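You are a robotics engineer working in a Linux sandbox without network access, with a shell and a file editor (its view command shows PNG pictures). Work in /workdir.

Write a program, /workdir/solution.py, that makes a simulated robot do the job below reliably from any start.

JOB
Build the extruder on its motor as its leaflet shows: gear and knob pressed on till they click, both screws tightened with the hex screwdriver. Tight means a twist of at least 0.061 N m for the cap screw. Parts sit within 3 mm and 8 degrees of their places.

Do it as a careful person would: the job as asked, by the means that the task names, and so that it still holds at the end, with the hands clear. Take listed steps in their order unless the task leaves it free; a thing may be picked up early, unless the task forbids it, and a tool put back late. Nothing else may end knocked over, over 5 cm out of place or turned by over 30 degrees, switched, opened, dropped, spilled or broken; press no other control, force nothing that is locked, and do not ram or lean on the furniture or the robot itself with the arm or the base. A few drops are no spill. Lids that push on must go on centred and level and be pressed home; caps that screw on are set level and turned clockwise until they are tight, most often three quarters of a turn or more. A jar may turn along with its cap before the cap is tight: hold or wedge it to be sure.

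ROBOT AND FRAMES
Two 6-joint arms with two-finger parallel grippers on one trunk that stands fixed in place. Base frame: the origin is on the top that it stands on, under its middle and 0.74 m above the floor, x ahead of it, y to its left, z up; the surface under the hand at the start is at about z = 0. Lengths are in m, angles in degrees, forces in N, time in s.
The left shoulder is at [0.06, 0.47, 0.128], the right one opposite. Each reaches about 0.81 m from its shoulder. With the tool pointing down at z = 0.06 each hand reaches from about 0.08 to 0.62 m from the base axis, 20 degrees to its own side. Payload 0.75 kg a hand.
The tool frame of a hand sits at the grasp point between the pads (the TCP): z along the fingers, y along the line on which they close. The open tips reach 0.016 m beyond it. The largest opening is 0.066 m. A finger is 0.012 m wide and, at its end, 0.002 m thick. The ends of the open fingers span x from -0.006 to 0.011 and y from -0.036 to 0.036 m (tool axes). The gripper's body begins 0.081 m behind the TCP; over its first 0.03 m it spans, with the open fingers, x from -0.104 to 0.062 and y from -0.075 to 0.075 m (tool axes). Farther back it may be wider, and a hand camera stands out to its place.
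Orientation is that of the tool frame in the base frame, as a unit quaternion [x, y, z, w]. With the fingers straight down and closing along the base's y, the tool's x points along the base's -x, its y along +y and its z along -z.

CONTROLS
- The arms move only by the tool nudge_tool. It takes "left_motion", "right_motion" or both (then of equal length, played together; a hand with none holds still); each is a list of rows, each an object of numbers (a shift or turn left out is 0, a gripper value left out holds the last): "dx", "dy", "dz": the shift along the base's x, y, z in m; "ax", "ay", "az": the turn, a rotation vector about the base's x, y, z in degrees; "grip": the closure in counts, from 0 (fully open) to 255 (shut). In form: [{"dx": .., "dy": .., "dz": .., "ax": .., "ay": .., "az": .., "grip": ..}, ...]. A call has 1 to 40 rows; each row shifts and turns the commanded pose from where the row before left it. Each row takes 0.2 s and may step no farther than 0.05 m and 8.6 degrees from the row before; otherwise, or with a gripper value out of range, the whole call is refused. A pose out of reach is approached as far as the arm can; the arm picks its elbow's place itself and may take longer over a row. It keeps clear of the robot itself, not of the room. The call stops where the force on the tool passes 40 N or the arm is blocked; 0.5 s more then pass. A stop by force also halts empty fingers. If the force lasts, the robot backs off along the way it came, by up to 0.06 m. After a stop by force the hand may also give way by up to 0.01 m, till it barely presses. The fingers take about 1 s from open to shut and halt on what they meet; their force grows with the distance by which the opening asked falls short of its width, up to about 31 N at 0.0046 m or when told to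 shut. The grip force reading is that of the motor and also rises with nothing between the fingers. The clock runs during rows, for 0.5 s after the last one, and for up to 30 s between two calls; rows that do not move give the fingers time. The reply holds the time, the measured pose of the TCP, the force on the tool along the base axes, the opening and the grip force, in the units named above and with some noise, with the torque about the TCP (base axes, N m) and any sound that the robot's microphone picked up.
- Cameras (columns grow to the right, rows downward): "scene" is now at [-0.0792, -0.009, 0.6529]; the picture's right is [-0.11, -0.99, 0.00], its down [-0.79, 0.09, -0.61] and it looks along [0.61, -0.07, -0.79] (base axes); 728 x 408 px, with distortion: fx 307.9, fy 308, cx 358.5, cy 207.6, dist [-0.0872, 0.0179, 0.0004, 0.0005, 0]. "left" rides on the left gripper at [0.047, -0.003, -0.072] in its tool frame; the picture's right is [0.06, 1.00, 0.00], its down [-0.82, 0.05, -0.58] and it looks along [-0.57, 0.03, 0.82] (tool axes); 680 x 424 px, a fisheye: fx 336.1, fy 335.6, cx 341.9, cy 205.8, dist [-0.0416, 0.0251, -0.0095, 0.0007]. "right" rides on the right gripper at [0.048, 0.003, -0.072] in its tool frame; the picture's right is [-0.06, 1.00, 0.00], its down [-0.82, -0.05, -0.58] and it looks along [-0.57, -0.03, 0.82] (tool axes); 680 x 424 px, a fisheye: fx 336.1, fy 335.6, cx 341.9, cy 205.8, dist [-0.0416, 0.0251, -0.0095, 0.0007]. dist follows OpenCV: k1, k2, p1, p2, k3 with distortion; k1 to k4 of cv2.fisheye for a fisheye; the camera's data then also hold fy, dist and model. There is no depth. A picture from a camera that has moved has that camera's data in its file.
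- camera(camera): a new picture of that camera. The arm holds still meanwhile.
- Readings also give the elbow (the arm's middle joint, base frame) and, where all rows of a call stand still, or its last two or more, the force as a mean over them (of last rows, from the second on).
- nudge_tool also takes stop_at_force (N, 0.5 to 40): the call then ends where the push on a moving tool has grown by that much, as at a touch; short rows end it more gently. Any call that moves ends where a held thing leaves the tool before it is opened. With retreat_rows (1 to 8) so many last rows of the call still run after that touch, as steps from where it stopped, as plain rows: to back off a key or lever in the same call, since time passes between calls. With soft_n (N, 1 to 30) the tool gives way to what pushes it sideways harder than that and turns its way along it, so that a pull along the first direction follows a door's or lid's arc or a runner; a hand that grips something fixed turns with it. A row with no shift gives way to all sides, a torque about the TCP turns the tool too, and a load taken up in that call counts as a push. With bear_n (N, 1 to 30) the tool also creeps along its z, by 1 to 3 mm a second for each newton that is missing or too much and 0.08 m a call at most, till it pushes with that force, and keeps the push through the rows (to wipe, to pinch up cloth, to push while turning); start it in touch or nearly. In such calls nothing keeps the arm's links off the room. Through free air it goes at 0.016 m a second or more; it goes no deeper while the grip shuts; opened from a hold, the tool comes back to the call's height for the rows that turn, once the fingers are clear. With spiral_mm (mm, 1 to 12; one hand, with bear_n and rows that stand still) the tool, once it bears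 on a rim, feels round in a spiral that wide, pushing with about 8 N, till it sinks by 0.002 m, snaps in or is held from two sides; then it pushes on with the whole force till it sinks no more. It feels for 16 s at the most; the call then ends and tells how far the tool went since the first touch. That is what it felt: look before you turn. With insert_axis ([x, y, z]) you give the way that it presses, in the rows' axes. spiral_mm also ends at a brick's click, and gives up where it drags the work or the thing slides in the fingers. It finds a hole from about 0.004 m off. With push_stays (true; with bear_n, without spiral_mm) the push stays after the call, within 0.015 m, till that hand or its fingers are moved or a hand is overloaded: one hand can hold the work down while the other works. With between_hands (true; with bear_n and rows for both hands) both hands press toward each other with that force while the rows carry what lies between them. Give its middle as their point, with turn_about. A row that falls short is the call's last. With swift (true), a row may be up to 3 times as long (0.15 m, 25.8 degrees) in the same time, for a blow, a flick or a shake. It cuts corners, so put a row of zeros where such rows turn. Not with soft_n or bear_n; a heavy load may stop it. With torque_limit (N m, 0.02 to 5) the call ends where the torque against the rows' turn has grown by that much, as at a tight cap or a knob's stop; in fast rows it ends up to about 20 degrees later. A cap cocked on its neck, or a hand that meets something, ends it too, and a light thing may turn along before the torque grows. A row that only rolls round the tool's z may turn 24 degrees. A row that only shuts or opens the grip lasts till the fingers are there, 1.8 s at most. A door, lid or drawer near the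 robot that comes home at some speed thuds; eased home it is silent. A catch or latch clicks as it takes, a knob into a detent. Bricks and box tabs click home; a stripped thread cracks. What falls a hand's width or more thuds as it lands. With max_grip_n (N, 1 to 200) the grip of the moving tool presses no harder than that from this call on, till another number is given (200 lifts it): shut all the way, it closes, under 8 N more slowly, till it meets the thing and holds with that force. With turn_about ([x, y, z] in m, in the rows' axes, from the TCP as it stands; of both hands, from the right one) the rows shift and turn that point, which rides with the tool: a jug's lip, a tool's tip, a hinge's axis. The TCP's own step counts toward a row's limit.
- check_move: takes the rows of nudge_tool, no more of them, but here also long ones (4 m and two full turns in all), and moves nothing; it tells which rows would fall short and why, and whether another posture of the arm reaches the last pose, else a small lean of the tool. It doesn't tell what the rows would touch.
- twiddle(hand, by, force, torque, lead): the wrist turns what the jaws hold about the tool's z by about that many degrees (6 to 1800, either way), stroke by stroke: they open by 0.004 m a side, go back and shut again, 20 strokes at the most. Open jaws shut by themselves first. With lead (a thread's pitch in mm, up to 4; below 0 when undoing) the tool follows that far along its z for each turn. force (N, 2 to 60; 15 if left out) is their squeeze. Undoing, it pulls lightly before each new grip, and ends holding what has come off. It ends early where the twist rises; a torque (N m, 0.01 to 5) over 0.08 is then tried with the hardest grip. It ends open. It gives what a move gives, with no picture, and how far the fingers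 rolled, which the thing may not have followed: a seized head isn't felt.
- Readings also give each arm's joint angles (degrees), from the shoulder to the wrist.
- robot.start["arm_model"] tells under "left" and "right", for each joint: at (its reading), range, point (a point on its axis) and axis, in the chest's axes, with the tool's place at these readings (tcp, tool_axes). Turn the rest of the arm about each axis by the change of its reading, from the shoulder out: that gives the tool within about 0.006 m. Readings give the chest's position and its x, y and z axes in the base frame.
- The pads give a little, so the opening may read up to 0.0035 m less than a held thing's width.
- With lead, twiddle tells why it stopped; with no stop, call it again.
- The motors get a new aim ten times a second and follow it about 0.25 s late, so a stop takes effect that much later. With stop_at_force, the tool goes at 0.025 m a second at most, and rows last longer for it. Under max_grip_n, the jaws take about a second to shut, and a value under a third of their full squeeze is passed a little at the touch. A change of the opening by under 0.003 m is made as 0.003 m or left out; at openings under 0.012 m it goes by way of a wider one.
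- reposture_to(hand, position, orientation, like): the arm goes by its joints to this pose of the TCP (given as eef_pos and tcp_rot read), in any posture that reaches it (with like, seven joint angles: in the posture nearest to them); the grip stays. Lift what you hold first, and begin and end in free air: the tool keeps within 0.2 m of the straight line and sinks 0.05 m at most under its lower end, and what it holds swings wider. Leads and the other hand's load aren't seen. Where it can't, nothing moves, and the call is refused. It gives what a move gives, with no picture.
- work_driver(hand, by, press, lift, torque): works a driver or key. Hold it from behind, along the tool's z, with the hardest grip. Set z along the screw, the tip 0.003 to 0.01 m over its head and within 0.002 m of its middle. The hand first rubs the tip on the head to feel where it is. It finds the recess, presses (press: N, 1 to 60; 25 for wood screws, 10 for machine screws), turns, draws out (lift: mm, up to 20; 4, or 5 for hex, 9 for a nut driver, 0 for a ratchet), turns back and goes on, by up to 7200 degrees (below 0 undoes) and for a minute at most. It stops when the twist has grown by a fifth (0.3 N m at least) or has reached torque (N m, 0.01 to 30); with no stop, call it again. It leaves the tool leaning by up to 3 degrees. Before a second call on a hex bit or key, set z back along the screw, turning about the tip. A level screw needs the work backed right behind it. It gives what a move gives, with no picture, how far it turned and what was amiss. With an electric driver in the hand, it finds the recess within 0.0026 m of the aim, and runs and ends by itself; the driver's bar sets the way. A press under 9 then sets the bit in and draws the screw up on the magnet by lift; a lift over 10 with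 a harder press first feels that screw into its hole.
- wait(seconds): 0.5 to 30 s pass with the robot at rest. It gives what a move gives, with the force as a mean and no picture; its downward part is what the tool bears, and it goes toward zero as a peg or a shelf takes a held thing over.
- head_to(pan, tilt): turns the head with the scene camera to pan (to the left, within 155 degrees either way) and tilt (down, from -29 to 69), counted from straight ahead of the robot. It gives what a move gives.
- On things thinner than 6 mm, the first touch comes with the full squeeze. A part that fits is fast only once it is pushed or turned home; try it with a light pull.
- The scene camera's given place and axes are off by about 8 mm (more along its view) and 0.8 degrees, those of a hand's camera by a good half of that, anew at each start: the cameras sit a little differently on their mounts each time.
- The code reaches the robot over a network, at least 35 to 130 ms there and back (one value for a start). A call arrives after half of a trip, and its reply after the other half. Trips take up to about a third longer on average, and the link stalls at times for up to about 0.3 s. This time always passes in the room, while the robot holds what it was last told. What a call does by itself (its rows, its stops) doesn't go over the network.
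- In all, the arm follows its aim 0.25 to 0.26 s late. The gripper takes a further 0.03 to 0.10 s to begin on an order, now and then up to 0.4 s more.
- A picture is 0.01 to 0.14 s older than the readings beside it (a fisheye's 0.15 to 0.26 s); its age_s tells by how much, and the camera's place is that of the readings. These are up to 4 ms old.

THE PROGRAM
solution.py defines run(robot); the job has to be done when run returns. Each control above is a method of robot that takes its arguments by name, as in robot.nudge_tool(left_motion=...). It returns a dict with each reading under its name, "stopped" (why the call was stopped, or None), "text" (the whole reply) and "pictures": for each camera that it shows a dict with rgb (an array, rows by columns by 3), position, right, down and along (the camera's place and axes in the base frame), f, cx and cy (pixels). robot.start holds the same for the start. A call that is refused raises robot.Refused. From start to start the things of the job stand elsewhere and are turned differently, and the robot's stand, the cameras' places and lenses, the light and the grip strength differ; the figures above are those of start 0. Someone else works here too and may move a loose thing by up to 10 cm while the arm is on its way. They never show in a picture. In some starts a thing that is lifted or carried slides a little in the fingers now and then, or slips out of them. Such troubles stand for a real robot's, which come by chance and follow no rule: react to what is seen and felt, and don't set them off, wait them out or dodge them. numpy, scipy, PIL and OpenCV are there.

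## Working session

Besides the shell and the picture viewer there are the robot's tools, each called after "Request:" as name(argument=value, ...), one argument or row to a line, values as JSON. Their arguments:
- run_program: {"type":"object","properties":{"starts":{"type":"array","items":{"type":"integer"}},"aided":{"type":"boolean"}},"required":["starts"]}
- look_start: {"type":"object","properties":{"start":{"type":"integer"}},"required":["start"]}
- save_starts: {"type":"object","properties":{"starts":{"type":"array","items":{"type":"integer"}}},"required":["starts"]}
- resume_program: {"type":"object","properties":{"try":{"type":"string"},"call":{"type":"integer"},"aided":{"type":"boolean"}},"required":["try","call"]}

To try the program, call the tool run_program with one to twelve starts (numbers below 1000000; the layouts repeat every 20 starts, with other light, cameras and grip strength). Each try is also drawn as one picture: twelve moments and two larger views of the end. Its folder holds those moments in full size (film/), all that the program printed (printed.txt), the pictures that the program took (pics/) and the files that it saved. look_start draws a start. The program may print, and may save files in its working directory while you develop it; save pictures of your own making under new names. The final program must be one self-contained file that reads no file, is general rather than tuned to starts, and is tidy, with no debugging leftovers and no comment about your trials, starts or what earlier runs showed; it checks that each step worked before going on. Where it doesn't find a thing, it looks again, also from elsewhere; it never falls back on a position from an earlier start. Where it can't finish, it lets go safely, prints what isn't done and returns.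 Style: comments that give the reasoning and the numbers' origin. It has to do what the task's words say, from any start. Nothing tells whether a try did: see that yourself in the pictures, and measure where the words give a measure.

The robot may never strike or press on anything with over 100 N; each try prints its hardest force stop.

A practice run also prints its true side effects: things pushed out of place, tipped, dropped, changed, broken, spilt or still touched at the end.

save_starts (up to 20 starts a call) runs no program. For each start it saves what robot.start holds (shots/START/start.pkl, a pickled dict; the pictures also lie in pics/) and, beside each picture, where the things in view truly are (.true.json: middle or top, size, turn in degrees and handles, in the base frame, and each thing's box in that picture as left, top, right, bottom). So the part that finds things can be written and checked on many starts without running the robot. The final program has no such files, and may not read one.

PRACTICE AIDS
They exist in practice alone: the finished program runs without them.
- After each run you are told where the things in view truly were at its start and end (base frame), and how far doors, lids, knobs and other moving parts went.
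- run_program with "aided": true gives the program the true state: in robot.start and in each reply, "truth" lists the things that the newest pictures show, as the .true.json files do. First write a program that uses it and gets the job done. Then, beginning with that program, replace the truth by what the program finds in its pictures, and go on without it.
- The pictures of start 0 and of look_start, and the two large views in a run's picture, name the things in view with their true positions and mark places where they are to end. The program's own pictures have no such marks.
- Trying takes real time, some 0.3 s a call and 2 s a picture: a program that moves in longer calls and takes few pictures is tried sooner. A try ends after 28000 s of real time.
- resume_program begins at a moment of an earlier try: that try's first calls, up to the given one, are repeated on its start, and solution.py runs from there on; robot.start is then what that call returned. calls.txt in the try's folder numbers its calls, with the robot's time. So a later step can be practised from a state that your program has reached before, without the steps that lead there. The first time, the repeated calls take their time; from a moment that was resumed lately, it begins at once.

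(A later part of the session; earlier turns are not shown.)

```bash
cd /workdir; cat src/10_math.py src/15_arm.py src/20_shape.py src/30_view.py
```

```text
from collections import namedtuple
from contextlib import suppress
from copy import copy
from functools import partial
from itertools import chain, combinations, product

import cv2
import numpy as np
from scipy import ndimage
from scipy.spatial import ConvexHull, cKDTree
from scipy.spatial.transform import Rotation

# Lengths are in mm and angles in degrees throughout; only the calls to the robot use metres.
# A pose is a 4 x 4 matrix that takes points from a thing's own frame into its parent's.


class Setback(Exception):
    """A step went wrong in a way that another try may mend."""


class Unfinished(Exception):
    """The job can't go on."""


def turn(vector):
    """Rotation matrix of a rotation vector in degrees."""
    return cv2.Rodrigues(np.radians(np.asarray(vector, float)))[0]


def turn_of(matrix):
    return Rotation.from_matrix(matrix[:3, :3]).as_rotvec(degrees=True)


def pose(place=(0, 0, 0), rotation=np.eye(3)):
    result = np.eye(4)
    result[:3, :3], result[:3, 3] = rotation, place
    return result


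def upright(x, y, z=0.0, yaw=0.0):
    return pose((x, y, z), turn((0, 0, yaw)))


def twist(six):
    """Pose of a shift and a rotation vector."""
    return pose(six[:3], turn(six[3:]))


def twist_of(matrix):
    return np.r_[matrix[:3, 3], turn_of(matrix)]


def inverse(matrix):
    return pose(-matrix[:3, 3] @ matrix[:3, :3], matrix[:3, :3].T)


def carried(matrix):
    """Takes a small shift and turn (six numbers) from a pose's own axes into its parent's."""
    rotation = matrix[:3, :3]
    return np.block([[rotation, np.radians(np.cross(matrix[:3, 3], rotation.T).T)], [np.zeros((3, 3)), rotation]])


def between(start, end, share):
    swing = turn_of(end[:3, :3] @ start[:3, :3].T)
    return pose(start[:3, 3] + share * (end[:3, 3] - start[:3, 3]), turn(share * swing) @ start[:3, :3])


def raised(matrix, height):
    return pose((0, 0, height)) @ matrix


def moved(matrix, points):
    return np.asarray(points, float) @ matrix[:3, :3].T + matrix[:3, 3]


def yaw_of(matrix):
    return np.degrees(np.arctan2(matrix[1, 0], matrix[0, 0]))


def tilt_of(matrix):
    return np.degrees(np.arccos(np.clip(matrix[2, 2], -1, 1)))


def wrapped(angle, period=360.0):
    return (angle + period / 2) % period - period / 2


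def length(vectors):
    return np.linalg.norm(vectors, axis=-1)


def unit(vectors):
    return vectors / np.maximum(length(vectors), 1e-9)[..., None]


# ---------------------------------------------------------------------------------------------
# The arms' geometry, from robot.start["arm_model"]
# ---------------------------------------------------------------------------------------------

SHOULDERS = {'left': np.array([60.0, 470.0, 128.0]), 'right': np.array([60.0, -470.0, 128.0])}
UPPER_ARM, FOREARM, HAND = np.array([60.0, 0.0, 300.0]), 300.0, 199.7
AXES = (2, 1, 1, 2, 1, 2)      # waist, shoulder, elbow, forearm roll, wrist pitch, tool roll
STRETCH = 594.0      # of 606 with the elbow straight, where the arm can no longer be steered
# Short of the joints' stops, of the head's mast, and of a straight wrist, where the two rolls swing round.
LOWEST, HIGHEST = np.array([[-83, -100, 5, -120, 18, -165], [83, 67, 170, 120, 121, 165]])
DOWN = pose(rotation=np.diag([-1.0, 1.0, -1.0]))      # fingers straight down, closing along y


def links(hand, joints):
    """The frames after each of the six joints, and last the tool's."""
    frames, frame = [], pose(SHOULDERS[hand])
    steps = ((0, 0, 0), (0, 0, 0), UPPER_ARM, (0, 0, 0), (0, 0, FOREARM), (0, 0, 0))
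    for step, axis, angle in zip(steps, AXES, joints):
        frame = frame @ pose(step, turn(angle * np.eye(3)[axis]))
        frames.append(frame)
    return frames + [frame @ pose((0, 0, HAND))]


def tool_at(hand, joints):
    return links(hand, joints)[-1]


def joints_for(hand, tool):
    """The joint angles that put the tool there, with the elbow up and the wrist bent forwards."""
    wrist = moved(tool, (0, 0, -HAND)) - SHOULDERS[hand]
    upper, kink = length(UPPER_ARM), np.arctan2(UPPER_ARM[0], UPPER_ARM[2])
    bend = np.arccos(np.clip((wrist @ wrist - upper ** 2 - FOREARM ** 2) / (2 * upper * FOREARM), -1, 1))
    lean = np.arctan2(length(wrist[:2]), wrist[2]) - np.arctan2(FOREARM * np.sin(bend), upper + FOREARM * np.cos(bend))
    waist, shoulder, elbow = np.degrees([np.arctan2(wrist[1], wrist[0]), lean - kink, bend + kink])
    rest = (turn((0, 0, waist)) @ turn((0, shoulder + elbow, 0))).T @ tool[:3, :3]
    roll, pitch, spin = np.degrees([np.arctan2(rest[1, 2], rest[0, 2]), np.arccos(np.clip(rest[2, 2], -1, 1)),
                                    np.arctan2(rest[2, 1], -rest[2, 0])])
    return np.array([waist, shoulder, elbow, roll, pitch, spin])


def stretch(hand, tool):
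    """How far the wrist is from the shoulder."""
    return length(moved(tool, (0, 0, -HAND)) - SHOULDERS[hand])


def drawn_in(hand, tool, limit):
    """The pose, leant about its origin towards the shoulder as far as it takes to keep that stretch."""
    back, home = -tool[:3, 2], SHOULDERS[hand] - tool[:3, 3]
    allowed = np.arccos(np.clip((HAND ** 2 + home @ home - limit ** 2) / (2 * HAND * length(home)), -1, 1))
    excess = max(0.0, np.degrees(np.arccos(back @ unit(home)) - allowed))
    return pose(tool[:3, 3], turn(excess * unit(np.cross(back, home))) @ tool[:3, :3])


def strain(hand, tool):
    """How awkward a pose is for the arm: about 1 when it is plainly so, infinite out of reach."""
    joints = joints_for(hand, tool)
    if stretch(hand, tool) > STRETCH or np.any(joints < LOWEST) or np.any(joints > HIGHEST):
        return np.inf
    return ((max(0.0, stretch(hand, tool) - 550) / 40) ** 2 + (joints[3] / 70) ** 2 + (25 / joints[4]) ** 4
            + (max(0.0, joints[4] - 103) / 12) ** 2 + (joints[5] / 170) ** 4)


def droop(hand, joints, push=0.0):
    """How far past its command each joint comes to rest under the weight of the links beyond it, less
    an upward push on the tool, in N."""
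    frames, torques = links(hand, joints), np.zeros(6)
    for link, centre, kilos in ((1, (20, 0, 200), 0.8), (2, (0, 0, 100), 0.32), (3, (0, 0, 250), 0.41), (5, (-10, 0, 85), 1.0),
                                (5, (0, 0, HAND), -push / 9.81)):
        for joint, frame in enumerate(frames[:link + 1]):
            lever = (moved(frames[link], centre) - frame[:3, 3]) / 1000
            torques[joint] += np.cross(lever, (0, 0, -9.81 * kilos)) @ frame[:3, AXES[joint]]
    return torques * (0, 0.13, 0.12, 0.47, 0, 0)      # degrees for each N m, from commands against readings


# ---------------------------------------------------------------------------------------------
# Shapes: what the things look like, as edges to find and as solids that hide them
# ---------------------------------------------------------------------------------------------

class Solid:
    """A convex solid given by its corners. Its edges are looked for unless it is plain."""

    def __init__(self, corners, plain=False):
        self.corners, self.plain = np.array(corners, float), plain
        planes = ConvexHull(self.corners).equations
        planes = planes[np.unique(np.round(planes, 3) + 0.0, axis=0, return_index=True)[1]]
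        self.normals, self.offsets = planes[:, :3], planes[:, 3]

    def heights(self, points):
        return points @ self.normals.T + self.offsets

    def distance(self, points):
        """How far outside the points lie (too little near a corner); below zero inside."""
        return self.heights(points).max(-1)

    def hides(self, points, way, margin):
        rate = way @ self.normals.T
        at = (margin - self.heights(points)) / np.where(np.abs(rate) < 1e-9, 1e-9, rate)
        leaves = rate > -1e-9
        return np.where(leaves, 0, at).max(1, initial=0) < np.where(leaves, at, 1).min(1, initial=1)

    def edges(self, spacing):
        on = np.abs(self.heights(self.corners)) < 0.01
        return [line(*self.corners[on[:, i] & on[:, j]], spacing, self.normals[i], self.normals[j])
                for i, j in combinations(range(len(self.normals)), 2) if np.sum(on[:, i] & on[:, j]) == 2]

    def sides(self, eye, spacing):
        return []


class Post:
    """A cylinder along z."""

    def __init__(self, x, y, radius, low, high, plain=False):
        self.middle, self.radius, self.low, self.high, self.plain = np.array([x, y], float), radius, low, high, plain
        self.corners = np.r_[polygon(16, radius, low), polygon(16, radius, high)] + (x, y, 0)

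    def distance(self, points):
        return np.maximum(length(points[..., :2] - self.middle) - self.radius,
                          np.maximum(self.low - points[..., 2], points[..., 2] - self.high))

    def hides(self, points, way, margin):
        off, square = points[:, :2] - self.middle, np.sum(way[:, :2] ** 2, 1) + 1e-9
        nearest = -np.sum(off * way[:, :2], 1) / square
        half = np.sqrt(np.maximum(nearest ** 2 - (np.sum(off ** 2, 1) - (self.radius + margin) ** 2) / square, 0))
        ends = (np.array([[self.low - margin], [self.high + margin]]) - points[:, 2]) / (way[:, 2] + 1e-9)
        return (np.maximum(np.maximum(ends.min(0), nearest - half), 0)
                < np.minimum(np.minimum(ends.max(0), nearest + half), 1))

    def edges(self, spacing):
        return [circle(*self.middle, self.radius, z, spacing, face) for z, face in ((self.low, -1), (self.high, 1))]

    def sides(self, eye, spacing):
        """The two lines along which the eye grazes the cylinder."""
        off = eye[:2] - self.middle
        if length(off) < 1.5 * self.radius:
            return []
        angles = np.arctan2(off[1], off[0]) + np.array([1, -1]) * np.arccos(self.radius / length(off))
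        feet = self.middle + self.radius * np.c_[np.cos(angles), np.sin(angles)]
        return [line((*foot, self.low), (*foot, self.high), spacing) for foot in feet]


class Roller(Post):
    """A cylinder along x: a post with its x and z swapped."""

    def __init__(self, radius, low, high):
        super().__init__(0, 0, radius, low, high)
        self.corners = self.corners[:, ::-1]

    def distance(self, points):
        return super().distance(points[..., ::-1])

    def hides(self, points, way, margin):
        return super().hides(points[:, ::-1], way[:, ::-1], margin)

    def edges(self, spacing):
        return [[column[:, ::-1] for column in edge] for edge in super().edges(spacing)]

    def sides(self, eye, spacing):
        return [[column[:, ::-1] for column in edge] for edge in super().sides(eye[::-1], spacing)]


def box(x0, x1, y0, y1, z0, z1, yaw=0.0, plain=False):
    return Solid(moved(upright(0, 0, 0, yaw), list(product((x0, x1), (y0, y1), (z0, z1)))), plain)


def polygon(count, radius, z):
    angles = np.arange(count) * 2 * np.pi / count
    return np.c_[radius * np.cos(angles), radius * np.sin(angles), np.full(count, float(z))]


def line(start, end, spacing, one=np.zeros(3), other=np.zeros(3)):
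    """Points along an edge, with its direction and the normals of the two faces that meet in it."""
    start, end = np.array(start, float), np.array(end, float)
    count = max(1, int(length(end - start) / spacing))
    points = start + (np.arange(count)[:, None] + 0.5) / count * (end - start)
    return (points, *(np.tile(v, (count, 1)) for v in (unit(end - start), one, other)))


def circle(x, y, radius, z, spacing, face=0):
    out = polygon(max(16, int(2 * np.pi * radius / spacing)), 1.0, 0.0)
    return ([x, y, z] + radius * out, np.cross([0, 0, 1], out), out * abs(face), np.tile([0.0, 0.0, face], (len(out), 1)))


class Shape:
    """A rigid thing made of solids, with rings (x, y, radius, z) and lines marked on it."""

    def __init__(self, solids=(), rings=(), lines=(), spacing=1.2):
        self.solids, self.spacing = list(solids), spacing
        parts = []
        for solid in self.solids:
            for edge in solid.edges(spacing) * (not solid.plain):
                # Where two solids are flush or run into each other there is no edge to see.
                points, _, one, other = edge
                beside = points + 0.15 * unit(np.array([one + other, one - 0.5 * other, other - 0.5 * one]))
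                real = np.all([np.ones(beside.shape[:2])] + [s.distance(beside) > 0 for s in self.solids if s is not solid], (0, 1))
                parts.append([column[real] for column in edge])
        parts += [circle(*ring, spacing) for ring in rings] + [line(a, b, spacing) for a, b in lines]
        self.points, self.along, self.one, self.other = (np.concatenate(c) for c in zip(np.zeros((4, 0, 3)), *parts))
        self.corners = np.concatenate([self.points[::20]] + [solid.corners for solid in self.solids])
        self.middle = (self.corners.min(0) + self.corners.max(0)) / 2
        self.radius, self.size = length(self.corners - self.middle).max(), np.sort(np.ptp(self.corners, axis=0))
        # Bevels and blur make a thing look some 0.25 mm thicker or thinner, and so nearer or farther by this share.
        self.blur = max(0.003, 0.25 / max(self.size[0], 1.0))

    def distance(self, points):
        return np.min([solid.distance(points) for solid in self.solids], axis=0)

    def hides(self, points, eye, margin=-0.05):
        """Which of the points have one of the solids between them and the eye."""
        hidden = np.zeros(len(points), bool)
        for solid in self.solids:
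            hidden |= solid.hides(points, eye - points, margin)
        return hidden

    def edges(self, eye):
        """Edge points, their directions, whether each is seen from the eye, and whether it is a fold
        between two faces in view, which has less contrast than an outline."""
        sides = [side for s in self.solids if not s.plain for side in s.sides(eye, self.spacing)]
        points, along, one, other = (np.concatenate(c) for c in zip((self.points, self.along, self.one, self.other), *sides))
        one, other = np.sum((eye - points) * one, 1), np.sum((eye - points) * other, 1)
        return points, along, (np.maximum(one, other) >= 0) & ~self.hides(points, eye), (one > 0) & (other > 0)


# ---------------------------------------------------------------------------------------------
# Pictures: projecting shapes into them and fitting a shape's pose to the edges seen
# ---------------------------------------------------------------------------------------------

NARROW, WIDE = (2, 1.5, 1, 1), (3, 2.5, 2, 1.5, 1, 1)      # how many pixels off a fit looks for edges, round by round


class View:
    """One picture with its lens. Poses handed to it are in the camera's frame."""

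    def __init__(self, picture, camera=None):
        self.rgb, self.camera = np.ascontiguousarray(picture['rgb']), camera
        self.size = np.array(self.rgb.shape[1::-1])
        self.focal = np.array([picture['f'], picture['fy']], float)
        self.centre = np.array([picture['cx'], picture['cy']], float)
        self.dist = np.array(picture['dist'], float)
        self.fisheye = picture['model'] == 'fisheye'
        u, _, v = np.linalg.svd(np.array([picture['right'], picture['down'], picture['along']], float).T)
        self.told = pose(1000 * np.array(picture['position'], float), u @ v)
        self.smooth = cv2.GaussianBlur(self.rgb.astype(np.float32), (0, 0), 0.7)
        self.free = np.ones(self.rgb.shape[:2], np.uint8)
        if self.fisheye:
            # The lens's picture ends in a black circle about 1.03 focal lengths from its middle.
            self.free[:] = 0
            cv2.circle(self.free, tuple(int(c) for c in self.centre), int(self.focal[0]), 1, -1)
        self.free[:3] = self.free[-3:] = self.free[:, :3] = self.free[:, -3:] = 0
        self.lens, self._maps, self._tint = self.free.copy(), None, None

    def unmasked(self):
        """The same picture without the fingers' mask, for what lies between them."""
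        view = copy(self)
        view.free, view._maps = self.lens, None
        return view

    def project(self, points):
        k = self.dist
        if self.fisheye:
            off = length(points[..., :2])
            angle = np.minimum(np.arctan2(off, points[..., 2]), 1.6)
            s = angle ** 2
            scale = angle * (1 + s * (k[0] + s * (k[1] + s * (k[2] + s * k[3])))) / np.maximum(off, 1e-9)
            flat = points[..., :2] * scale[..., None]
        else:
            flat = points[..., :2] / np.maximum(points[..., 2:], 1.0)
            x, y, s = flat[..., 0], flat[..., 1], np.sum(flat ** 2, -1)
            flat = (flat * (1 + s * (k[0] + s * (k[1] + s * k[4])))[..., None]
                    + np.stack([2 * k[2] * x * y + k[3] * (s + 2 * x * x), k[2] * (s + 2 * y * y) + 2 * k[3] * x * y], -1))
        return flat * self.focal + self.centre

    def rays(self, pixels):
        flat = ((np.reshape(pixels, (-1, 1, 2)) - self.centre) / self.focal).astype(float)
        undo = cv2.fisheye.undistortPoints if self.fisheye else cv2.undistortPoints
        return unit(np.c_[undo(flat, np.eye(3), self.dist)[:, 0], np.ones(len(flat))])

    def shows(self, pixels):
        """Which pixels lie in the picture and clear of the fingers."""
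        at = np.clip(np.round(pixels), 0, self.size - 1).astype(int)
        return self.free[at[..., 1], at[..., 0]] > 0

    def colours(self, pixels):
        pixels = np.float32(pixels)
        return cv2.remap(self.smooth, pixels[..., 0], pixels[..., 1], cv2.INTER_CUBIC, borderMode=cv2.BORDER_REPLICATE)

    def tint(self):
        """The colours against the table's, as logarithms: red over green, blue over green, and
        brightness. The table is the commonest grey where the picture shows the work area; its
        brightness may change smoothly across the picture."""
        if self._tint is None:
            red, green, blue = np.moveaxis(np.log(self.smooth + 5), -1, 0)
            tint = np.stack([red - green, blue - green, (red + green + blue) / 3], -1)
            u, v = np.meshgrid(*(np.linspace(-1, 1, n, dtype=np.float32) for n in self.size))
            terms = np.stack([u ** 0, u, v, u * u, u * v, v * v], -1)
            pixels = np.argwhere(self.free[::6, ::6]) * 6
            at = self.camera.at
            rays = self.rays(pixels[:, ::-1]) @ at[:3, :3].T
            hits = at[:3, 3] - rays * at[2, 3] / np.minimum(rays[:, 2:], -0.001)
            grey = length(tint[tuple(pixels.T)][:, :2]) < 0.2
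            work = grey & (np.abs(hits[:, 0] - 270) < 230) & (np.abs(hits[:, 1]) < 480)
            pixels = tuple(pixels[work if work.sum() > 100 else grey].T)
            tint -= np.median(tint[pixels], axis=0)
            light = np.zeros(6)
            for spread in (0.15, 0.1, 0.07, 0.05):
                weighted = terms[pixels].T * np.exp(-0.5 * ((tint[pixels][:, 2] - terms[pixels] @ light) / spread) ** 2)
                light = np.linalg.solve(weighted @ terms[pixels] + 3 * np.eye(6), weighted @ tint[pixels][:, 2])
            tint[..., 2] -= terms @ np.float32(light)
            self._tint = tint
        return self._tint

    def outline(self, shape, at, others=()):
        """The shape's edge points in view: in its own frame, as pixels, with the edges' normals, and
        with the room along the normal, either way, till halfway to the next parallel edge."""
        points, along, seen, fold = shape.edges(inverse(at)[:3, 3])
        for other, other_at in others:
            into = inverse(other_at)
            seen[seen] = ~other.hides(moved(into @ at, points[seen]), into[:3, 3], 0.7)
        pixels = self.project(moved(at, points))
        step = self.project(moved(at, points + 0.1 * along)) - pixels
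        # An edge that points almost at the camera has no direction in the picture.
        seen &= self.shows(pixels) & (length(step) * length(moved(at, points)) > 0.025 * self.focal[0])
        points, pixels, fold = points[seen], pixels[seen], fold[seen]
        normals = unit(step[seen]) @ [[0, 1], [-1, 0]]
        near = cKDTree(pixels).query_pairs(8, output_type='ndarray')
        i, j = np.r_[near, near[:, ::-1]].T
        across = np.sum((pixels[j] - pixels[i]) * normals[i], 1)
        beside = ((np.abs(np.sum(normals[i] * normals[j], 1)) > 0.95) & (length(points[i] - points[j]) > 0.9)
                  & (length(pixels[j] - pixels[i]) ** 2 - across ** 2 < 6) & (np.abs(across) > 0.4))
        room = np.tile([-99.0, 99.0], (len(points), 1))
        np.maximum.at(room[:, 0], i[beside & (across < 0)], across[beside & (across < 0)] / 2)
        np.minimum.at(room[:, 1], i[beside & (across > 0)], across[beside & (across > 0)] / 2)
        # A fold within two pixels of a parallel edge runs into it.
        keep = ~fold | (np.abs(room).min(1) > 1.0)
        return points[keep], pixels[keep], normals[keep], room[keep]

    def nearest_edges(self, pixels, normals, spread):
        """How far along each normal the likeliest edge lies, and a weight for how clear it is."""
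        offsets = np.arange(-np.ceil(2.5 * spread) - 1.5, np.ceil(2.5 * spread) + 1.6, 0.5)
        line = pixels[:, None] + offsets[:, None] * normals[:, None]
        sideways = normals[:, None] @ [[0, 1], [-1, 0]]
        colours = (self.colours(line - sideways) + self.colours(line) + self.colours(line + sideways)) / 3
        slope = length(colours[:, 2:] - colours[:, :-2])
        # Steps count in relation to the brightness, so that dark things on dark count too.
        contrast = (slope / (length(colours[:, 1:-1]) + 70))[:, 1:-1]
        left, middle, right = slope[:, :-2], slope[:, 1:-1], slope[:, 2:]
        peak = (middle >= left) & (middle > right) & self.shows(line[:, 2:-2])
        places = offsets[2:-2] + 0.25 * (right - left) / np.maximum(2 * middle - left - right, 1e-6)
        clear = peak * contrast ** 2 / (contrast ** 2 + 0.045 ** 2)
        best = np.arange(len(pixels)), np.argmax(clear * np.exp(-0.5 * (places / spread) ** 2), axis=1)
        return np.where(clear[best] > 0, places[best], 0.0), clear[best]

    def fit(self, shape, start, expected, prior, others, spreads):
        """Moves the pose from the start till the shape's edges lie on the picture's. The prior is the
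        inverse covariance (shift and turn, in the shape's axes) of the expected pose."""
        at = start
        for spread in spreads:
            points, pixels, normals, room = self.outline(shape, at, others)
            if len(points) < 8:
                return Fit(at)
            found, clear = self.nearest_edges(pixels, normals, spread)
            own = (found > room[:, 0]) & (found < room[:, 1]) | (spread > 2)
            shifting = np.stack([np.sum((self.project(moved(at, points + 0.01 * axis)) - pixels) * normals, 1)
                                 for axis in np.eye(3)], 1) / 0.01
            slopes = np.c_[shifting, np.radians(np.cross(points, shifting))]
            away, step = twist_of(inverse(expected) @ at), np.zeros(6)
            for _ in range(3):
                # Neighbouring points err together, so each counts as good to a pixel only.
                weight = own * clear / (1 + ((found - slopes @ step) / (0.6 * spread)) ** 2) ** 2
                information = slopes.T @ (slopes * weight[:, None])
                pull = slopes.T @ (weight * found)
                step = np.linalg.solve(information + prior, pull - prior @ away)
            at = at @ twist(step)
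        support = clear * np.exp(-0.5 * ((found - slopes @ step) / 0.8) ** 2)
        return Fit(at, float(support.mean()), len(points), information, pull - information @ step)

    def direction_maps(self):
        """For eight directions, how clear an edge across that direction lies at each pixel."""
        if self._maps is None:
            across, down = (cv2.Sobel(self.smooth, cv2.CV_32F, i, 1 - i, scale=0.125) for i in (1, 0))
            xx, xy, yy = (np.einsum('ijk,ijk->ij', a, b) for a, b in ((across, across), (across, down), (down, down)))
            energy = xx + yy + 1e-6
            contrast = energy / (np.sqrt(np.einsum('ijk,ijk->ij', self.smooth, self.smooth)) + 70) ** 2
            clear = contrast / (contrast + 0.045 ** 2) * self.free
            self._maps = []
            for angle in np.arange(8) * np.pi / 8:
                c, s = float(np.cos(angle)), float(np.sin(angle))
                share = (c * c * xx + 2 * c * s * xy + s * s * yy) / energy
                self._maps.append(cv2.GaussianBlur(np.float32(clear * share ** 4), (0, 0), 1.0))
        return self._maps

    def silhouette(self, shape, at):
        mask = np.zeros_like(self.free)
        for solid in shape.solids:
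            pixels = np.clip(self.project(moved(at, solid.corners)), -2000, 2000)
            cv2.fillConvexPoly(mask, cv2.convexHull(np.int32(16 * pixels)), 1, shift=4)
        return mask

    def shifts(self, shape, at, reach, others, paint, count=2):
        """Slides the shape over the picture, up to reach pixels, and gives the poses at which its
        outline lies best on edges and its silhouette takes in most of the paint."""
        _, pixels, normals, _ = self.outline(shape, at, others)
        if len(pixels) < 8:
            return []
        maps, total = self.direction_maps(), np.zeros((2 * reach + 1,) * 2, np.float32)
        kinds = np.round(np.arctan2(normals[:, 1], normals[:, 0]) * 8 / np.pi).astype(int) % 8
        every = max(1, len(pixels) // 150)
        for (u, v), kind in zip(np.round(pixels[::every]).astype(int), kinds[::every]):
            patch = maps[kind][max(v - reach, 0):v + reach + 1, max(u - reach, 0):u + reach + 1]
            top, left = max(reach - v, 0), max(reach - u, 0)
            total[top:top + patch.shape[0], left:left + patch.shape[1]] += patch
        total /= len(pixels[::every])
        if paint is not None:
            mask = self.silhouette(shape, at)
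            u, v, width, height = cv2.boundingRect(mask)
            if width:
                around = np.pad(paint, reach)[v:v + height + 2 * reach, u:u + width + 2 * reach]
                total += cv2.matchTemplate(around, np.float32(mask[v:v + height, u:u + width]), cv2.TM_CCORR)
        middle, results = pixels.mean(0), []
        for _ in range(count):
            _, score, _, (u, v) = cv2.minMaxLoc(total)
            cv2.circle(total, (u, v), 5, -9, -1)
            before, after = self.rays([middle, middle + (u - reach, v - reach)])
            swing = pose(rotation=turn(np.degrees(np.cross(before, after))))
            results.append((score, pose((swing @ at)[:3, 3], at[:3, :3])))
        return results

    def find(self, shape, starts, prior, reach, others=(), paint=None):
        """The best fit that any of the starting poses leads to."""
        leads, spreads = [(at, at) for at in starts], NARROW
        if reach > 3 or len(starts) > 1:
            found = [(score, at, start) for start in starts for score, at in self.shifts(shape, start, int(np.clip(reach, 6, 80)), others, paint)]
            leads = [lead[1:] for lead in sorted(found, key=lambda lead: -lead[0])[:3 + min(len(starts) // 2, 5)]]
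            spreads = WIDE
        fits = [self.fit(shape, at, start, prior, others, spreads) for at, start in leads]
        for fit in fits * (paint is not None):
            fit.match = float(np.sum(paint * self.silhouette(shape, fit.at)))
        return max(fits, key=lambda fit: fit.merit(fits), default=Fit(starts[0]))


class Fit:
    """A fitted pose, the share of its edge points that the picture bears out, their number, and
    what the picture alone says: an inverse covariance and its pull on the pose. The match is 1
    if the whole silhouette has the thing's colour, and -1 if none of it has."""

    def __init__(self, at, score=0.0, count=0, information=np.zeros((6, 6)), pull=np.zeros(6)):
        self.at, self.score, self.count, self.information, self.pull, self.match = at, score, count, information, pull, 0.0

    def merit(self, rivals=()):
        """Few edge points fit by chance more easily than many. So where a rival pose shows more of
        them, the missing ones count at what chance gives, a score of 0.15."""
        return 0.15 + (self.score - 0.15) * self.count / max(fit.count + 1e-9 for fit in (self, *rivals)) + self.match


def likeness(tint, colour):
    """From -1 to 1, how much each tint is of that colour, with 0 halfway from the table's."""
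    colour = np.array(colour)
    share = tint @ colour / (colour @ colour)
    astray = length(tint[..., :2] - share[..., None] * colour[:2]) / (0.25 + 0.2 * np.abs(share) * length(colour[:2]))
    return np.float32(2 * np.clip(2 * share - 0.5, 0, 1) * np.exp(-astray ** 4) - 1)
```

```bash
cd /workdir; cat src/40_parts.py src/45_world.py src/50_servo.py
```

```text
# ---------------------------------------------------------------------------------------------
# The kit and the hand, as measured in close pictures. Each part's frame is turned like the
# motor's when the part is in its place, with its origin in its underside.
# ---------------------------------------------------------------------------------------------

HOLE = 23.52                      # the motor's pin and tapped holes lie this far from its shaft in x and y
PLATE = 60.2                      # heights over the table: the motor's top,
THREAD = PLATE - 0.7              # the tip of a screw that stands loose in it,
FLOOR = PLATE + 5.6               # the floor of the body,
WALL = PLATE + 21.7               # the top of the body's wall,
LID = WALL + 4.2                  # the top of the cover,
SHAFT, PIN = 98.0, 88.3           # the ends of the shaft and the pin

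MOTOR = Shape([box(-42.0, 42.0, -54.95, 54.95, 0, 4.1), box(-34.5, 34.5, -34.5, 34.5, 3, 29, plain=True),
               box(-27.7, 27.7, -27.7, 27.7, 28, 53.4, plain=True), box(-28.68, 28.68, -28.68, 28.68, 53.4, PLATE),
               Post(0, 0, 3.8, PLATE, SHAFT), Post(HOLE, -HOLE, 2.77, PLATE, PIN)],
              rings=[(-HOLE, side * HOLE, 2.16, PLATE) for side in (1, -1)]
              + [(i * 30.16, j * 45.26, 3.87, 5.7) for i, j in product((1, -1), repeat=2)])
MOTOR_MARKS = Shape(MOTOR.solids[-1:], rings=[(-HOLE, side * HOLE, 2.16, PLATE) for side in (1, -1)])      # tell its two ends apart
BODY = Shape([box(-29.4, 29.4, -29.4, 29.4, 0, 5.6), box(-29.4, -17.13, -29.4, 29.4, 5.6, 21.7),
              box(-17.13, -7.42, 13.73, 28.52, 5.6, 17.35), box(-3.9, 13.0, 14.3, 15.7, 5.6, 8.7, plain=True),
              box(-3.9, 13.0, 28.0, 29.4, 5.6, 8.7, plain=True)],
             rings=[(-HOLE, y, 2.9, z) for y in (HOLE, -HOLE) for z in (0, 21.7)]
             + [(*hole, z) for hole in ((HOLE, -HOLE, 3.56), (0, 0, 4.69)) for z in (0, 5.6)])
BUSH = Shape([Post(0, 0, 5.45, 0.3, 15.45)], spacing=0.7)      # its rounded rim makes it look shorter than its 16.1
LEVER = Shape([box(-5.97, 5.97, 6.0, 65.9, 0, 12.6), box(-29.25, -6.0, -6.6, 5.45, 0, 5.7, -6.4),
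               Post(0, 0, 8.98, 0, 12.6), Post(-23.5, 2.6, 3.6, 5.7, 12.9)], rings=[(0, 0, 6.65, 0), (0, 0, 6.65, 12.7)], spacing=1.0)
SPRING = Shape([Roller(5.35, -11.1, 11.1)], spacing=0.7)
GEAR = Shape([Post(0, 0, 8.0, 0.3, 5.4), Post(0, 0, 8.75, 5.4, 14)], rings=[(0, 0, 4.58, 0.3), (0, 0, 4.58, 14)], spacing=0.7)
BEARING = Shape([Post(0, 0, 11.16, 0.3, 6.8)], rings=[(0, 0, 9.2, 7.1), (0, 0, 5.87, 7.1)], spacing=0.9)
COVER = Shape([box(-29.4, 29.4, -29.4, 29.4, 0, 4.2, plain=True), box(13.92, 20.0, -5.67, 23.81, 4.2, 13.9)],
              rings=[(*hole, z) for hole in ((-HOLE, HOLE, 2.94), (-HOLE, -HOLE, 2.94), (HOLE, -HOLE, 3.42), (0, 0, 4.79)) for z in (0, 4.2)],
              lines=[moved(upright(0, 0, z, yaw), [(half, -half, 0), (half, half, 0)])      # the lower ones show only from below
                     for half, z in ((29.1, 0), (29.4, 4.2)) for yaw in (0, 90, 180, 270)])
SCREW = Shape([Post(0, 0, 2.26, 0.3, 30.6), Post(0, 0, 4.05, 30.6, 35)], spacing=0.6)
KNOB = Shape([Post(0, 0, 13.2, 0, 13.4)], rings=[(0, 0, 4.4, 0)], spacing=0.9)
DRIVER = Shape([Solid(np.r_[polygon(6, 6.8, 60.3), polygon(6, 13.7, 70.2), polygon(6, 13.7, 135.2), polygon(6, 9.85, 143.1)]),
                Post(0, 0, 1.9, 0, 60.3)], spacing=1.5)
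HOLDER = Shape([box(-19.8, 19.8, -21.7, 99.5, 0, 2.9), box(-9.07, 9.07, 31.9, 91.5, 2.9, 18.9),
                box(-11.75, 11.75, -11.75, 11.75, 2.9, 43.1)], rings=[(0, 21.9, 3.9, 4.1), (0, 0, 2.73, 43.1)], spacing=1.5)
SOCKETS = (79.7, 45.8)            # where the screws stand along the holder, from the driver's hole

# Their colours, as View.tint gives them.
RED, BLUE, GREEN, YELLOW = (0.8, 0, 0), (-0.4, 0.47, 0), (-0.62, -0.45, 0), (0.22, -0.9, 0)
WHITE, GREY, BLACK = (0, 0, 0.26), (0, 0, -0.7), (0, 0, -1.7)

# The hand is described from the middle of the fingertips' ends, which lies here in the tool's frame.
TIPS = pose((3.8, 0, 14.5))
# A finger's inner face has a far edge, an end, and beside that a near outer edge; y counts outwards.
FAR, FAR_END, NEAR_END, OUTER_END, OUTER = np.array([(-24.5, 5.37, -53.8), (-4.89, -0.16, -0.2), (4.88, -0.02, 0.19),
                                                     (4.88, 1.48, 0.19), (11.82, 16.24, -33.8)])


def surface(corners, counts):
    """A grid over the faces of a six-sided solid, whose corners come in the order of itertools.product."""
    shares = np.array([s for s in product(*(np.linspace(0, 1, n) for n in counts)) if 0 in s or 1 in s])
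    return np.prod(np.where(np.array(list(product((0, 1), repeat=3))), shares[:, None], 1 - shares[:, None]), 2) @ corners


def taper(end, root, counts):
    """The surface between two level rectangles, each given as x0, x1, y0, y1, z."""
    return surface(np.array([(x, y, part[4]) for part in (end, root) for x in part[:2] for y in part[2:4]]), counts)


FINGER = (-5.5, 5.5, 0, 1.8, 0), (-22.7, 14.3, 5, 22, -49), (-30, 22, 6, 25, -95)      # its section at three heights
FINGER_POINTS = np.r_[taper(*FINGER[:2], (17, 8, 4)), taper(*FINGER[1:], (6, 6, 3))]
PALM_POINTS = np.r_[taper((-36, 28, -75, 75, -95), (-36, 28, -75, 75, -145), (4, 6, 12)),
                    taper((-108, 58, -28, 28, -95), (-108, 58, -28, 28, -145), (4, 13, 5)),
                    taper((28, 58, -20, 20, -79), (28, 58, -20, 20, -95), (2, 4, 4)),
                    taper((-40, 32, -36, 36, -145), (-40, 32, -36, 36, -250), (6, 4, 4))]


def both_sides(points, width):
    """Points of one finger, put on both at this opening."""
    out = np.asarray(points, float) + (0, width / 2, 0)
    return np.array([out, out * (1, -1, 1)])


def hand_points(width):
    return np.concatenate([*both_sides(FINGER_POINTS, width), PALM_POINTS])


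def finger_solids(width):
    return Shape([Solid(corners, plain=True) for corners in both_sides(taper(*FINGER[:2], (2, 2, 2)), width)])


def finger_edges(width):
    return Shape(lines=both_sides([(FAR, FAR_END), (FAR_END, NEAR_END), (OUTER_END, OUTER)], width).reshape(-1, 2, 3))


# ---------------------------------------------------------------------------------------------
# What is known of where things are: a tree of frames under one Kalman filter. Every picture of
# a thing corrects the thing, the camera's mount and the arm's joint readings together.
# ---------------------------------------------------------------------------------------------

class Frame:
    """An uncertain pose in a parent frame, or on the table if the parent is None."""

    def __init__(self, world, parent, local, spreads):
        self.world, self.slot = world, slice(len(world.cov), len(world.cov) + len(spreads))
        world.cov = np.pad(world.cov, (0, len(spreads)))
        world.frames.append(self)
        self.put(parent, local, spreads)

    def put(self, parent, local, spreads):
        """Forgets what was known, and starts from this pose with these standard deviations."""
        self.parent, self.local = parent, local
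        self.fade(0.0, spreads)

    def fade(self, kept, spreads):
        self.world.cov[self.slot] *= kept
        self.world.cov[:, self.slot] *= kept
        self.loosen(np.sqrt(1 - kept ** 2) * np.array(spreads))

    def loosen(self, spreads, *ways):
        """Adds these standard deviations, and one along each of the ways, which mix the unknowns."""
        rows = np.vstack([np.diag(spreads), *ways])
        self.world.cov[self.slot, self.slot] += rows.T @ rows

    def turn_by(self, change):
        """Takes other axes for the same thing."""
        slopes = carried(inverse(change))
        self.world.cov[self.slot] = slopes @ self.world.cov[self.slot]
        self.world.cov[:, self.slot] = self.world.cov[:, self.slot] @ slopes.T
        self.local = self.local @ change

    @property
    def at(self):
        return self.parent.at @ self.local if self.parent else self.local

    def slopes(self, into):
        """How the frame moves, in the given axes, with each of the filter's unknowns."""
        slopes = self.parent.slopes(into) if self.parent else np.zeros((6, len(self.world.cov)))
        slopes[:, self.slot] = carried(into @ self.at)
        return slopes

    def correct(self, change):
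        self.local = self.local @ twist(change)


class Chain(Frame):
    """An arm up to its tool. Its unknowns are how far each joint truly stands from its reading,
    and how much more the shoulder gives when the arm reaches out."""

    def __init__(self, world, hand):
        super().__init__(world, None, np.zeros(7), np.zeros(7))
        self.hand, self.joints = hand, np.zeros(6)

    def errors(self, joints):
        return self.local[:6] + np.eye(6)[1] * self.local[6] * np.sin(np.radians(joints[1]))

    @property
    def at(self):
        return tool_at(self.hand, self.joints + self.errors(self.joints))

    def slopes(self, into):
        frames = links(self.hand, self.joints + self.errors(self.joints))
        columns = [carried(into @ frame)[:, 3 + axis] for frame, axis in zip(frames, AXES)]
        slopes = np.zeros((6, len(self.world.cov)))
        slopes[:, self.slot] = np.transpose(columns + [columns[1] * np.sin(np.radians(self.joints[1]))])
        return slopes

    def correct(self, change):
        self.local = self.local + change


class World:
    def __init__(self):
        self.frames, self.cov = [], np.zeros((0, 0))

    @staticmethod
    def slopes(frame, other):
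        into = inverse(frame.at)
        return frame.slopes(into) - other.slopes(into)

    def doubt(self, frame, other):
        """The covariance of a frame's pose as seen from another, in its own axes."""
        slopes = self.slopes(frame, other)
        return slopes @ self.cov @ slopes.T

    def learn(self, frame, camera, fit, depth=0.003, weight=1.0):
        """Takes in a fit. However many edge points it has, shape and lens are only so exact:
        0.1 mm and 0.15 degrees, and that share of the distance."""
        floor = np.diag(np.square([0.1] * 3 + [0.15] * 3))
        floor[:3, :3] += np.outer(*[depth * inverse(fit.at)[:3, 3]] * 2)
        soften = weight * np.linalg.inv(np.eye(6) + weight * fit.information @ floor)
        information, pull, done = soften @ fit.information, soften @ fit.pull, np.zeros(len(self.cov))
        for _ in range(3):
            slopes = self.slopes(frame, camera)
            off = twist_of(inverse(camera.at @ fit.at) @ frame.at) - slopes @ done
            gain = self.cov @ slopes.T @ np.linalg.inv(np.eye(6) + information @ slopes @ self.cov @ slopes.T)
            change = gain @ (pull - information @ off) - done
            for each in self.frames:
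                each.correct(change[each.slot])
            done += change
        self.cov -= gain @ information @ slopes @ self.cov
        self.cov = (self.cov + self.cov.T) / 2


# ---------------------------------------------------------------------------------------------
# Moving an arm
# ---------------------------------------------------------------------------------------------

WOBBLE = (0.35, 0.35, 0.35, 0.12, 0.12, 0.12)      # what the joint errors leave unexplained, anew in each posture
SLACK = np.array([0.11, 0.65, 0.5, 0.2, 0.23, 0.22])      # by friction a joint stays this far behind its command
RUN_UP = np.array([0.35, 1.0, 0.5, 0.45, 0.5, 0.6])      # enough to break each joint loose
OPEN = 66.0


class Arm:
    """One arm. Goals are true poses of a frame that rides on the hand; the joints are commanded
    past their goals by what friction holds them back, which is learnt as they move."""

    def __init__(self, robot, world, hand):
        self.robot, self.hand, self.heard = robot, hand, []
        # What it holds, how wide that is, how it last fitted a picture, and how far it has slid along its z.
        self.load, self.held, self.last_fit, self.slid = None, 0.0, None, 0.0
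        self.chain = Chain(world, hand)
        self.tool = Frame(world, self.chain, np.eye(4), WOBBLE)
        self.read(robot.start)
        self.mount = inverse(self.chain.at) @ View(robot.start['pictures'][hand]).told
        self.camera, self.tips = (Frame(world, self.tool, at, np.zeros(6)) for at in (self.mount, TIPS))
        self.grip = Frame(world, self.tips, np.eye(4), np.zeros(6))
        self.command = joints_for(hand, raised(self.chain.at, 6.5))      # at rest the tool hangs this far below it
        self.lead, self.way, self.moves = np.zeros(6), np.zeros(6), 2

    def forget(self):
        """Goes back to what the robot tells of itself, with the errors that it owns to."""
        self.chain.put(None, np.zeros(7), (1.0, 0.7, 0.7, 2.0, 2.0, 2.5, 0.2))
        self.camera.put(self.tool, self.mount, (4, 4, 7, 0.4, 0.4, 0.4))
        self.tips.put(self.tool, TIPS, (1.2, 0.6, 1.2, 0.4, 0.4, 0.4))

    def read(self, reply):
        told = {key[len(self.hand) + 1:]: value for key, value in reply.items() if key.startswith(self.hand + '_')}
        self.joints = joints_for(self.hand, pose(1000 * np.array(told['eef_pos']), Rotation.from_quat(told['tcp_rot']).as_matrix()))
        self.width, self.force = 1000 * told['width'], np.array(told.get('mean force', told['wrist_force']))
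        self.torque = told['moment'][2]
        kept = np.exp(-max(0.0, np.abs(self.joints - self.chain.joints).max() - 0.2) / 6)
        self.tool.local = twist(kept * twist_of(self.tool.local))
        self.tool.fade(kept, WOBBLE)
        self.chain.joints = self.joints
        if reply.get('heard'):
            self.heard.append(reply['heard'])
        return reply

    def check_load(self):
        if self.load and self.width < 1.5:
            lost, self.load = self.load, None
            lost.forget()
            lost.upset = True
            raise Setback(f'the {lost.name} slipped out of the fingers')

    def divided(self, start, end, turning):
        """Joint commands from the start on to the end, each within a row's limits of the one before."""
        step = twist_of(inverse(tool_at(self.hand, start)) @ tool_at(self.hand, end))
        count = int(max(length(step[:3]) / 45, length(step[3:]) / turning, np.abs(end - start).max() / turning)) + 1
        stops = np.linspace(start, end, count + 1)
        return [end] if count == 1 else [joints for a, b in zip(stops, stops[1:]) for joints in self.divided(a, b, turning)]

    def send(self, commands, turning=7.5, **limits):
        """Runs through these joint commands."""
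        commands = [joints for a, b in zip([self.command] + commands, commands) for joints in self.divided(a, b, turning)]
        for first in range(0, len(commands), 40):
            poses = [tool_at(self.hand, joints) for joints in [self.command] + commands[first:first + 40]]
            steps = [np.r_[(b - a)[:3, 3] / 1000, turn_of(b[:3, :3] @ a[:3, :3].T)] for a, b in zip(poses, poses[1:])]
            rows = [dict(zip(('dx', 'dy', 'dz', 'ax', 'ay', 'az'), step.tolist())) for step in steps]
            reply = self.read(self.robot.nudge_tool(**{self.hand + '_motion': rows}, **limits))
            if reply['stopped']:
                # A stop makes the measured pose the commanded one.
                self.command, self.moves = self.joints, 1
                self.rest(1.0)
                raise Setback(reply['stopped'])
            self.command = commands[first:first + 40][-1]
        self.check_load()

    def roll(self, angle, turning=23.0, **limits):
        """Turns the wrist alone, by so much a row."""
        self.send([self.command + (0, 0, 0, 0, 0, angle)], turning, **limits)

    def anchor(self):
        """Makes the robot's command the one that is kept here. Only then does a roll leave the other joints still."""
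        at = tool_at(self.hand, self.command)
        with suppress(self.robot.Refused):      # then the other joints move a little, which the next picture shows
            self.read(self.robot.reposture_to(hand=self.hand, position=(at[:3, 3] / 1000).tolist(), like=np.insert(self.joints, 2, 0).tolist(),
                                              orientation=Rotation.from_matrix(at[:3, :3]).as_quat().tolist()))

    def rest(self, seconds):
        self.read(self.robot.wait(seconds=seconds))
        self.check_load()

    def mean_torque(self):
        """The twist about the vertical; one reading of it scatters by 0.02 N m."""
        return np.mean([self.read(self.robot.wait(seconds=0.5))[self.hand + '_moment'][2] for _ in range(4)])

    def aim(self, joints, way):
        """The command that brings the joints to these readings, moving that way."""
        return joints - droop(self.hand, joints) + self.lead + way * SLACK

    def follow(self, goals):
        commands = []
        for last, goal in zip([self.joints] + goals, goals):
            self.way = np.where(np.abs(goal - last) > 0.02, np.sign(goal - last), self.way)
            commands.append(self.aim(goal, self.way))
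        self.send(commands)

    def joints_at(self, frame, goal):
        """The joint readings that put the frame there; a goal too far out is met with a lean."""
        joints = joints_for(self.hand, drawn_in(self.hand, goal @ inverse(frame.at) @ self.chain.at, STRETCH + 4))
        return np.clip(joints - self.chain.errors(joints), LOWEST - 4, HIGHEST + 4)

    def line(self, frame, start, goal, step):
        """Joint readings along a straight line, slower at its ends."""
        gap = twist_of(inverse(start) @ goal)
        return [self.joints_at(frame, between(start, goal, s)) for s in eased(max(length(gap[:3]) / step, length(gap[3:]) / 5))]

    def move(self, frame, goal, step=10.0):
        self.follow(self.line(frame, frame.at, goal, step))

    def rise(self, height, step=10.0):
        self.move(self.tips, raised(self.tips.at, height), step)

    def stroke(self, frame, goal, height):
        """Backs off by that height and comes down on the goal, every joint with a run-up from a
        fixed side, so that friction takes much the same toll each time. Gives what the joints miss."""
        end, above = (self.joints_at(frame, raised(goal, z)) for z in (0, height))
        way = np.where(end - above > -0.1, 1.0, -1.0)
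        back = above - way * np.maximum(RUN_UP - np.abs(end - above), 0)
        clear = self.joints_at(frame, raised(frame.at, max(0.0, goal[2, 3] + 0.6 * height - frame.at[2, 3])))
        commands = [self.aim(clear, np.sign(clear - self.joints) * (np.abs(clear - self.joints) > 0.1))]
        commands += [self.aim(back, -way)] * 2
        commands += [self.aim(above + (end - above) * s, way) for s in np.linspace(0.1, 1, int(height / 3.5) + 2)]
        self.way = way
        self.send(commands)
        return end - self.joints

    def settle(self, frame, goal, within, height=8.0):
        """Strokes till the frame rests that near the goal sideways. Each stroke lands some 0.5 mm
        astray by chance, so the misses are averaged and the demand is eased little by little."""
        for count in range(30):
            miss = self.stroke(frame, goal, height)
            off = (frame.at - goal)[:3, 3]
            if length(off[:2]) < within + 0.025 * count and abs(off[2]) < 1.2 + 0.02 * count:
                break
            self.lead = self.lead + miss * max(0.2, 0.9 if length(off) > 2.5 else 0.7 / (1 + count))
        note('  settled', count + 1, off)

    def sink(self, frame, depth):
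        """Carries the last stroke on downwards. Gives how much the push from below grew."""
        before, start = self.force[2], self.joints_at(frame, frame.at)
        rows = int(depth / 3) + 2
        self.send([self.command + self.joints_at(frame, raised(frame.at, -depth * (i + 1) / rows)) - start for i in range(rows)])
        return self.force[2] - before

    def poise(self, tip, point, lifts=(0,), push=0.0):
        """Stands the tool upright with the tip, given in its frame, at these heights over the point in
        turn, or pushing on it. While the wrist rolls, the other joints creep to where command and load
        balance, so only the shoulder is commanded past its friction. It is level with the work and
        lifts the tip straight up. Gives what the other joints miss."""
        level = turn((0, 0, yaw_of(self.tool.at @ DOWN))) @ DOWN[:3, :3]
        joints = self.joints_at(self.tool, pose(point - level @ tip, level))
        command, reach = joints - droop(self.hand, joints, push) + self.lead, length((point - SHOULDERS[self.hand])[:2])
        command[5] = self.command[5]
        self.send([command - np.eye(6)[1] * (np.degrees(lift / reach) + (0.55 if lift >= lifts[0] > 0 else -0.55)) for lift in lifts])
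        self.way = np.zeros(6)
        return (joints - self.joints) * (1, 0, 1, 1, 1, 0)

    def recall(self):
        """After a free move, corrects the idea of the robot's command, which no reading tells."""
        self.command = self.command + (self.aim(self.joints, self.way) - self.command) / self.moves
        self.moves = min(self.moves + 1, 5)

    def back_off(self, height):
        """Goes straight up after a call that left the command in an unknown place."""
        start, rows = self.joints, int(height / 6) + 1
        self.read(self.robot.nudge_tool(**{self.hand + '_motion': [{'dz': height / rows / 1000}] * rows}))
        self.way, self.moves = np.sign(self.joints - start) * (np.abs(self.joints - start) > 0.3), 1
        self.recall()

    def open_to(self, width):
        counts = int(np.clip(round(255 * (1 - width / OPEN)), 0, 255))
        self.read(self.robot.nudge_tool(**{self.hand + '_motion': [{'grip': counts}]}))

    def picture(self):
        self.rest(0.5)      # a picture is a quarter of a second old
        return View(self.robot.camera(camera=self.hand)['pictures'][self.hand], self.camera)

    def mask_fingers(self, view):
        outline = [FAR_END + 1.5 * (FAR - FAR_END), FAR_END, NEAR_END, OUTER_END, OUTER_END + 1.35 * (OUTER - OUTER_END)]
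        path = np.concatenate([np.linspace(a, b, 8) for a, b in zip(outline, outline[1:])])
        hidden = np.zeros_like(view.free)
        for side, points in zip((1, -1), both_sides(path, self.width)):
            pixels = view.project(moved(inverse(self.camera.at) @ self.tips.at, points))
            beyond = [(view.centre[0] + side * 999, pixels[-1, 1]), (view.centre[0] + side * 999, 999), (pixels[0, 0], 999)]
            cv2.fillPoly(hidden, [np.round(np.r_[pixels, beyond]).astype(np.int32)], 1)
        view.free[cv2.dilate(hidden, np.ones((7, 7), np.uint8)) > 0] = 0


def eased(rows):
    """Shares of a way of about so many rows, with a gentle start and end."""
    if rows < 1:
        return [1.0]
    count = int(rows) + 2
    speeds = np.minimum(np.minimum(np.arange(count) + 1, count - np.arange(count)), 2.5)
    return np.cumsum(speeds) / speeds.sum()
```

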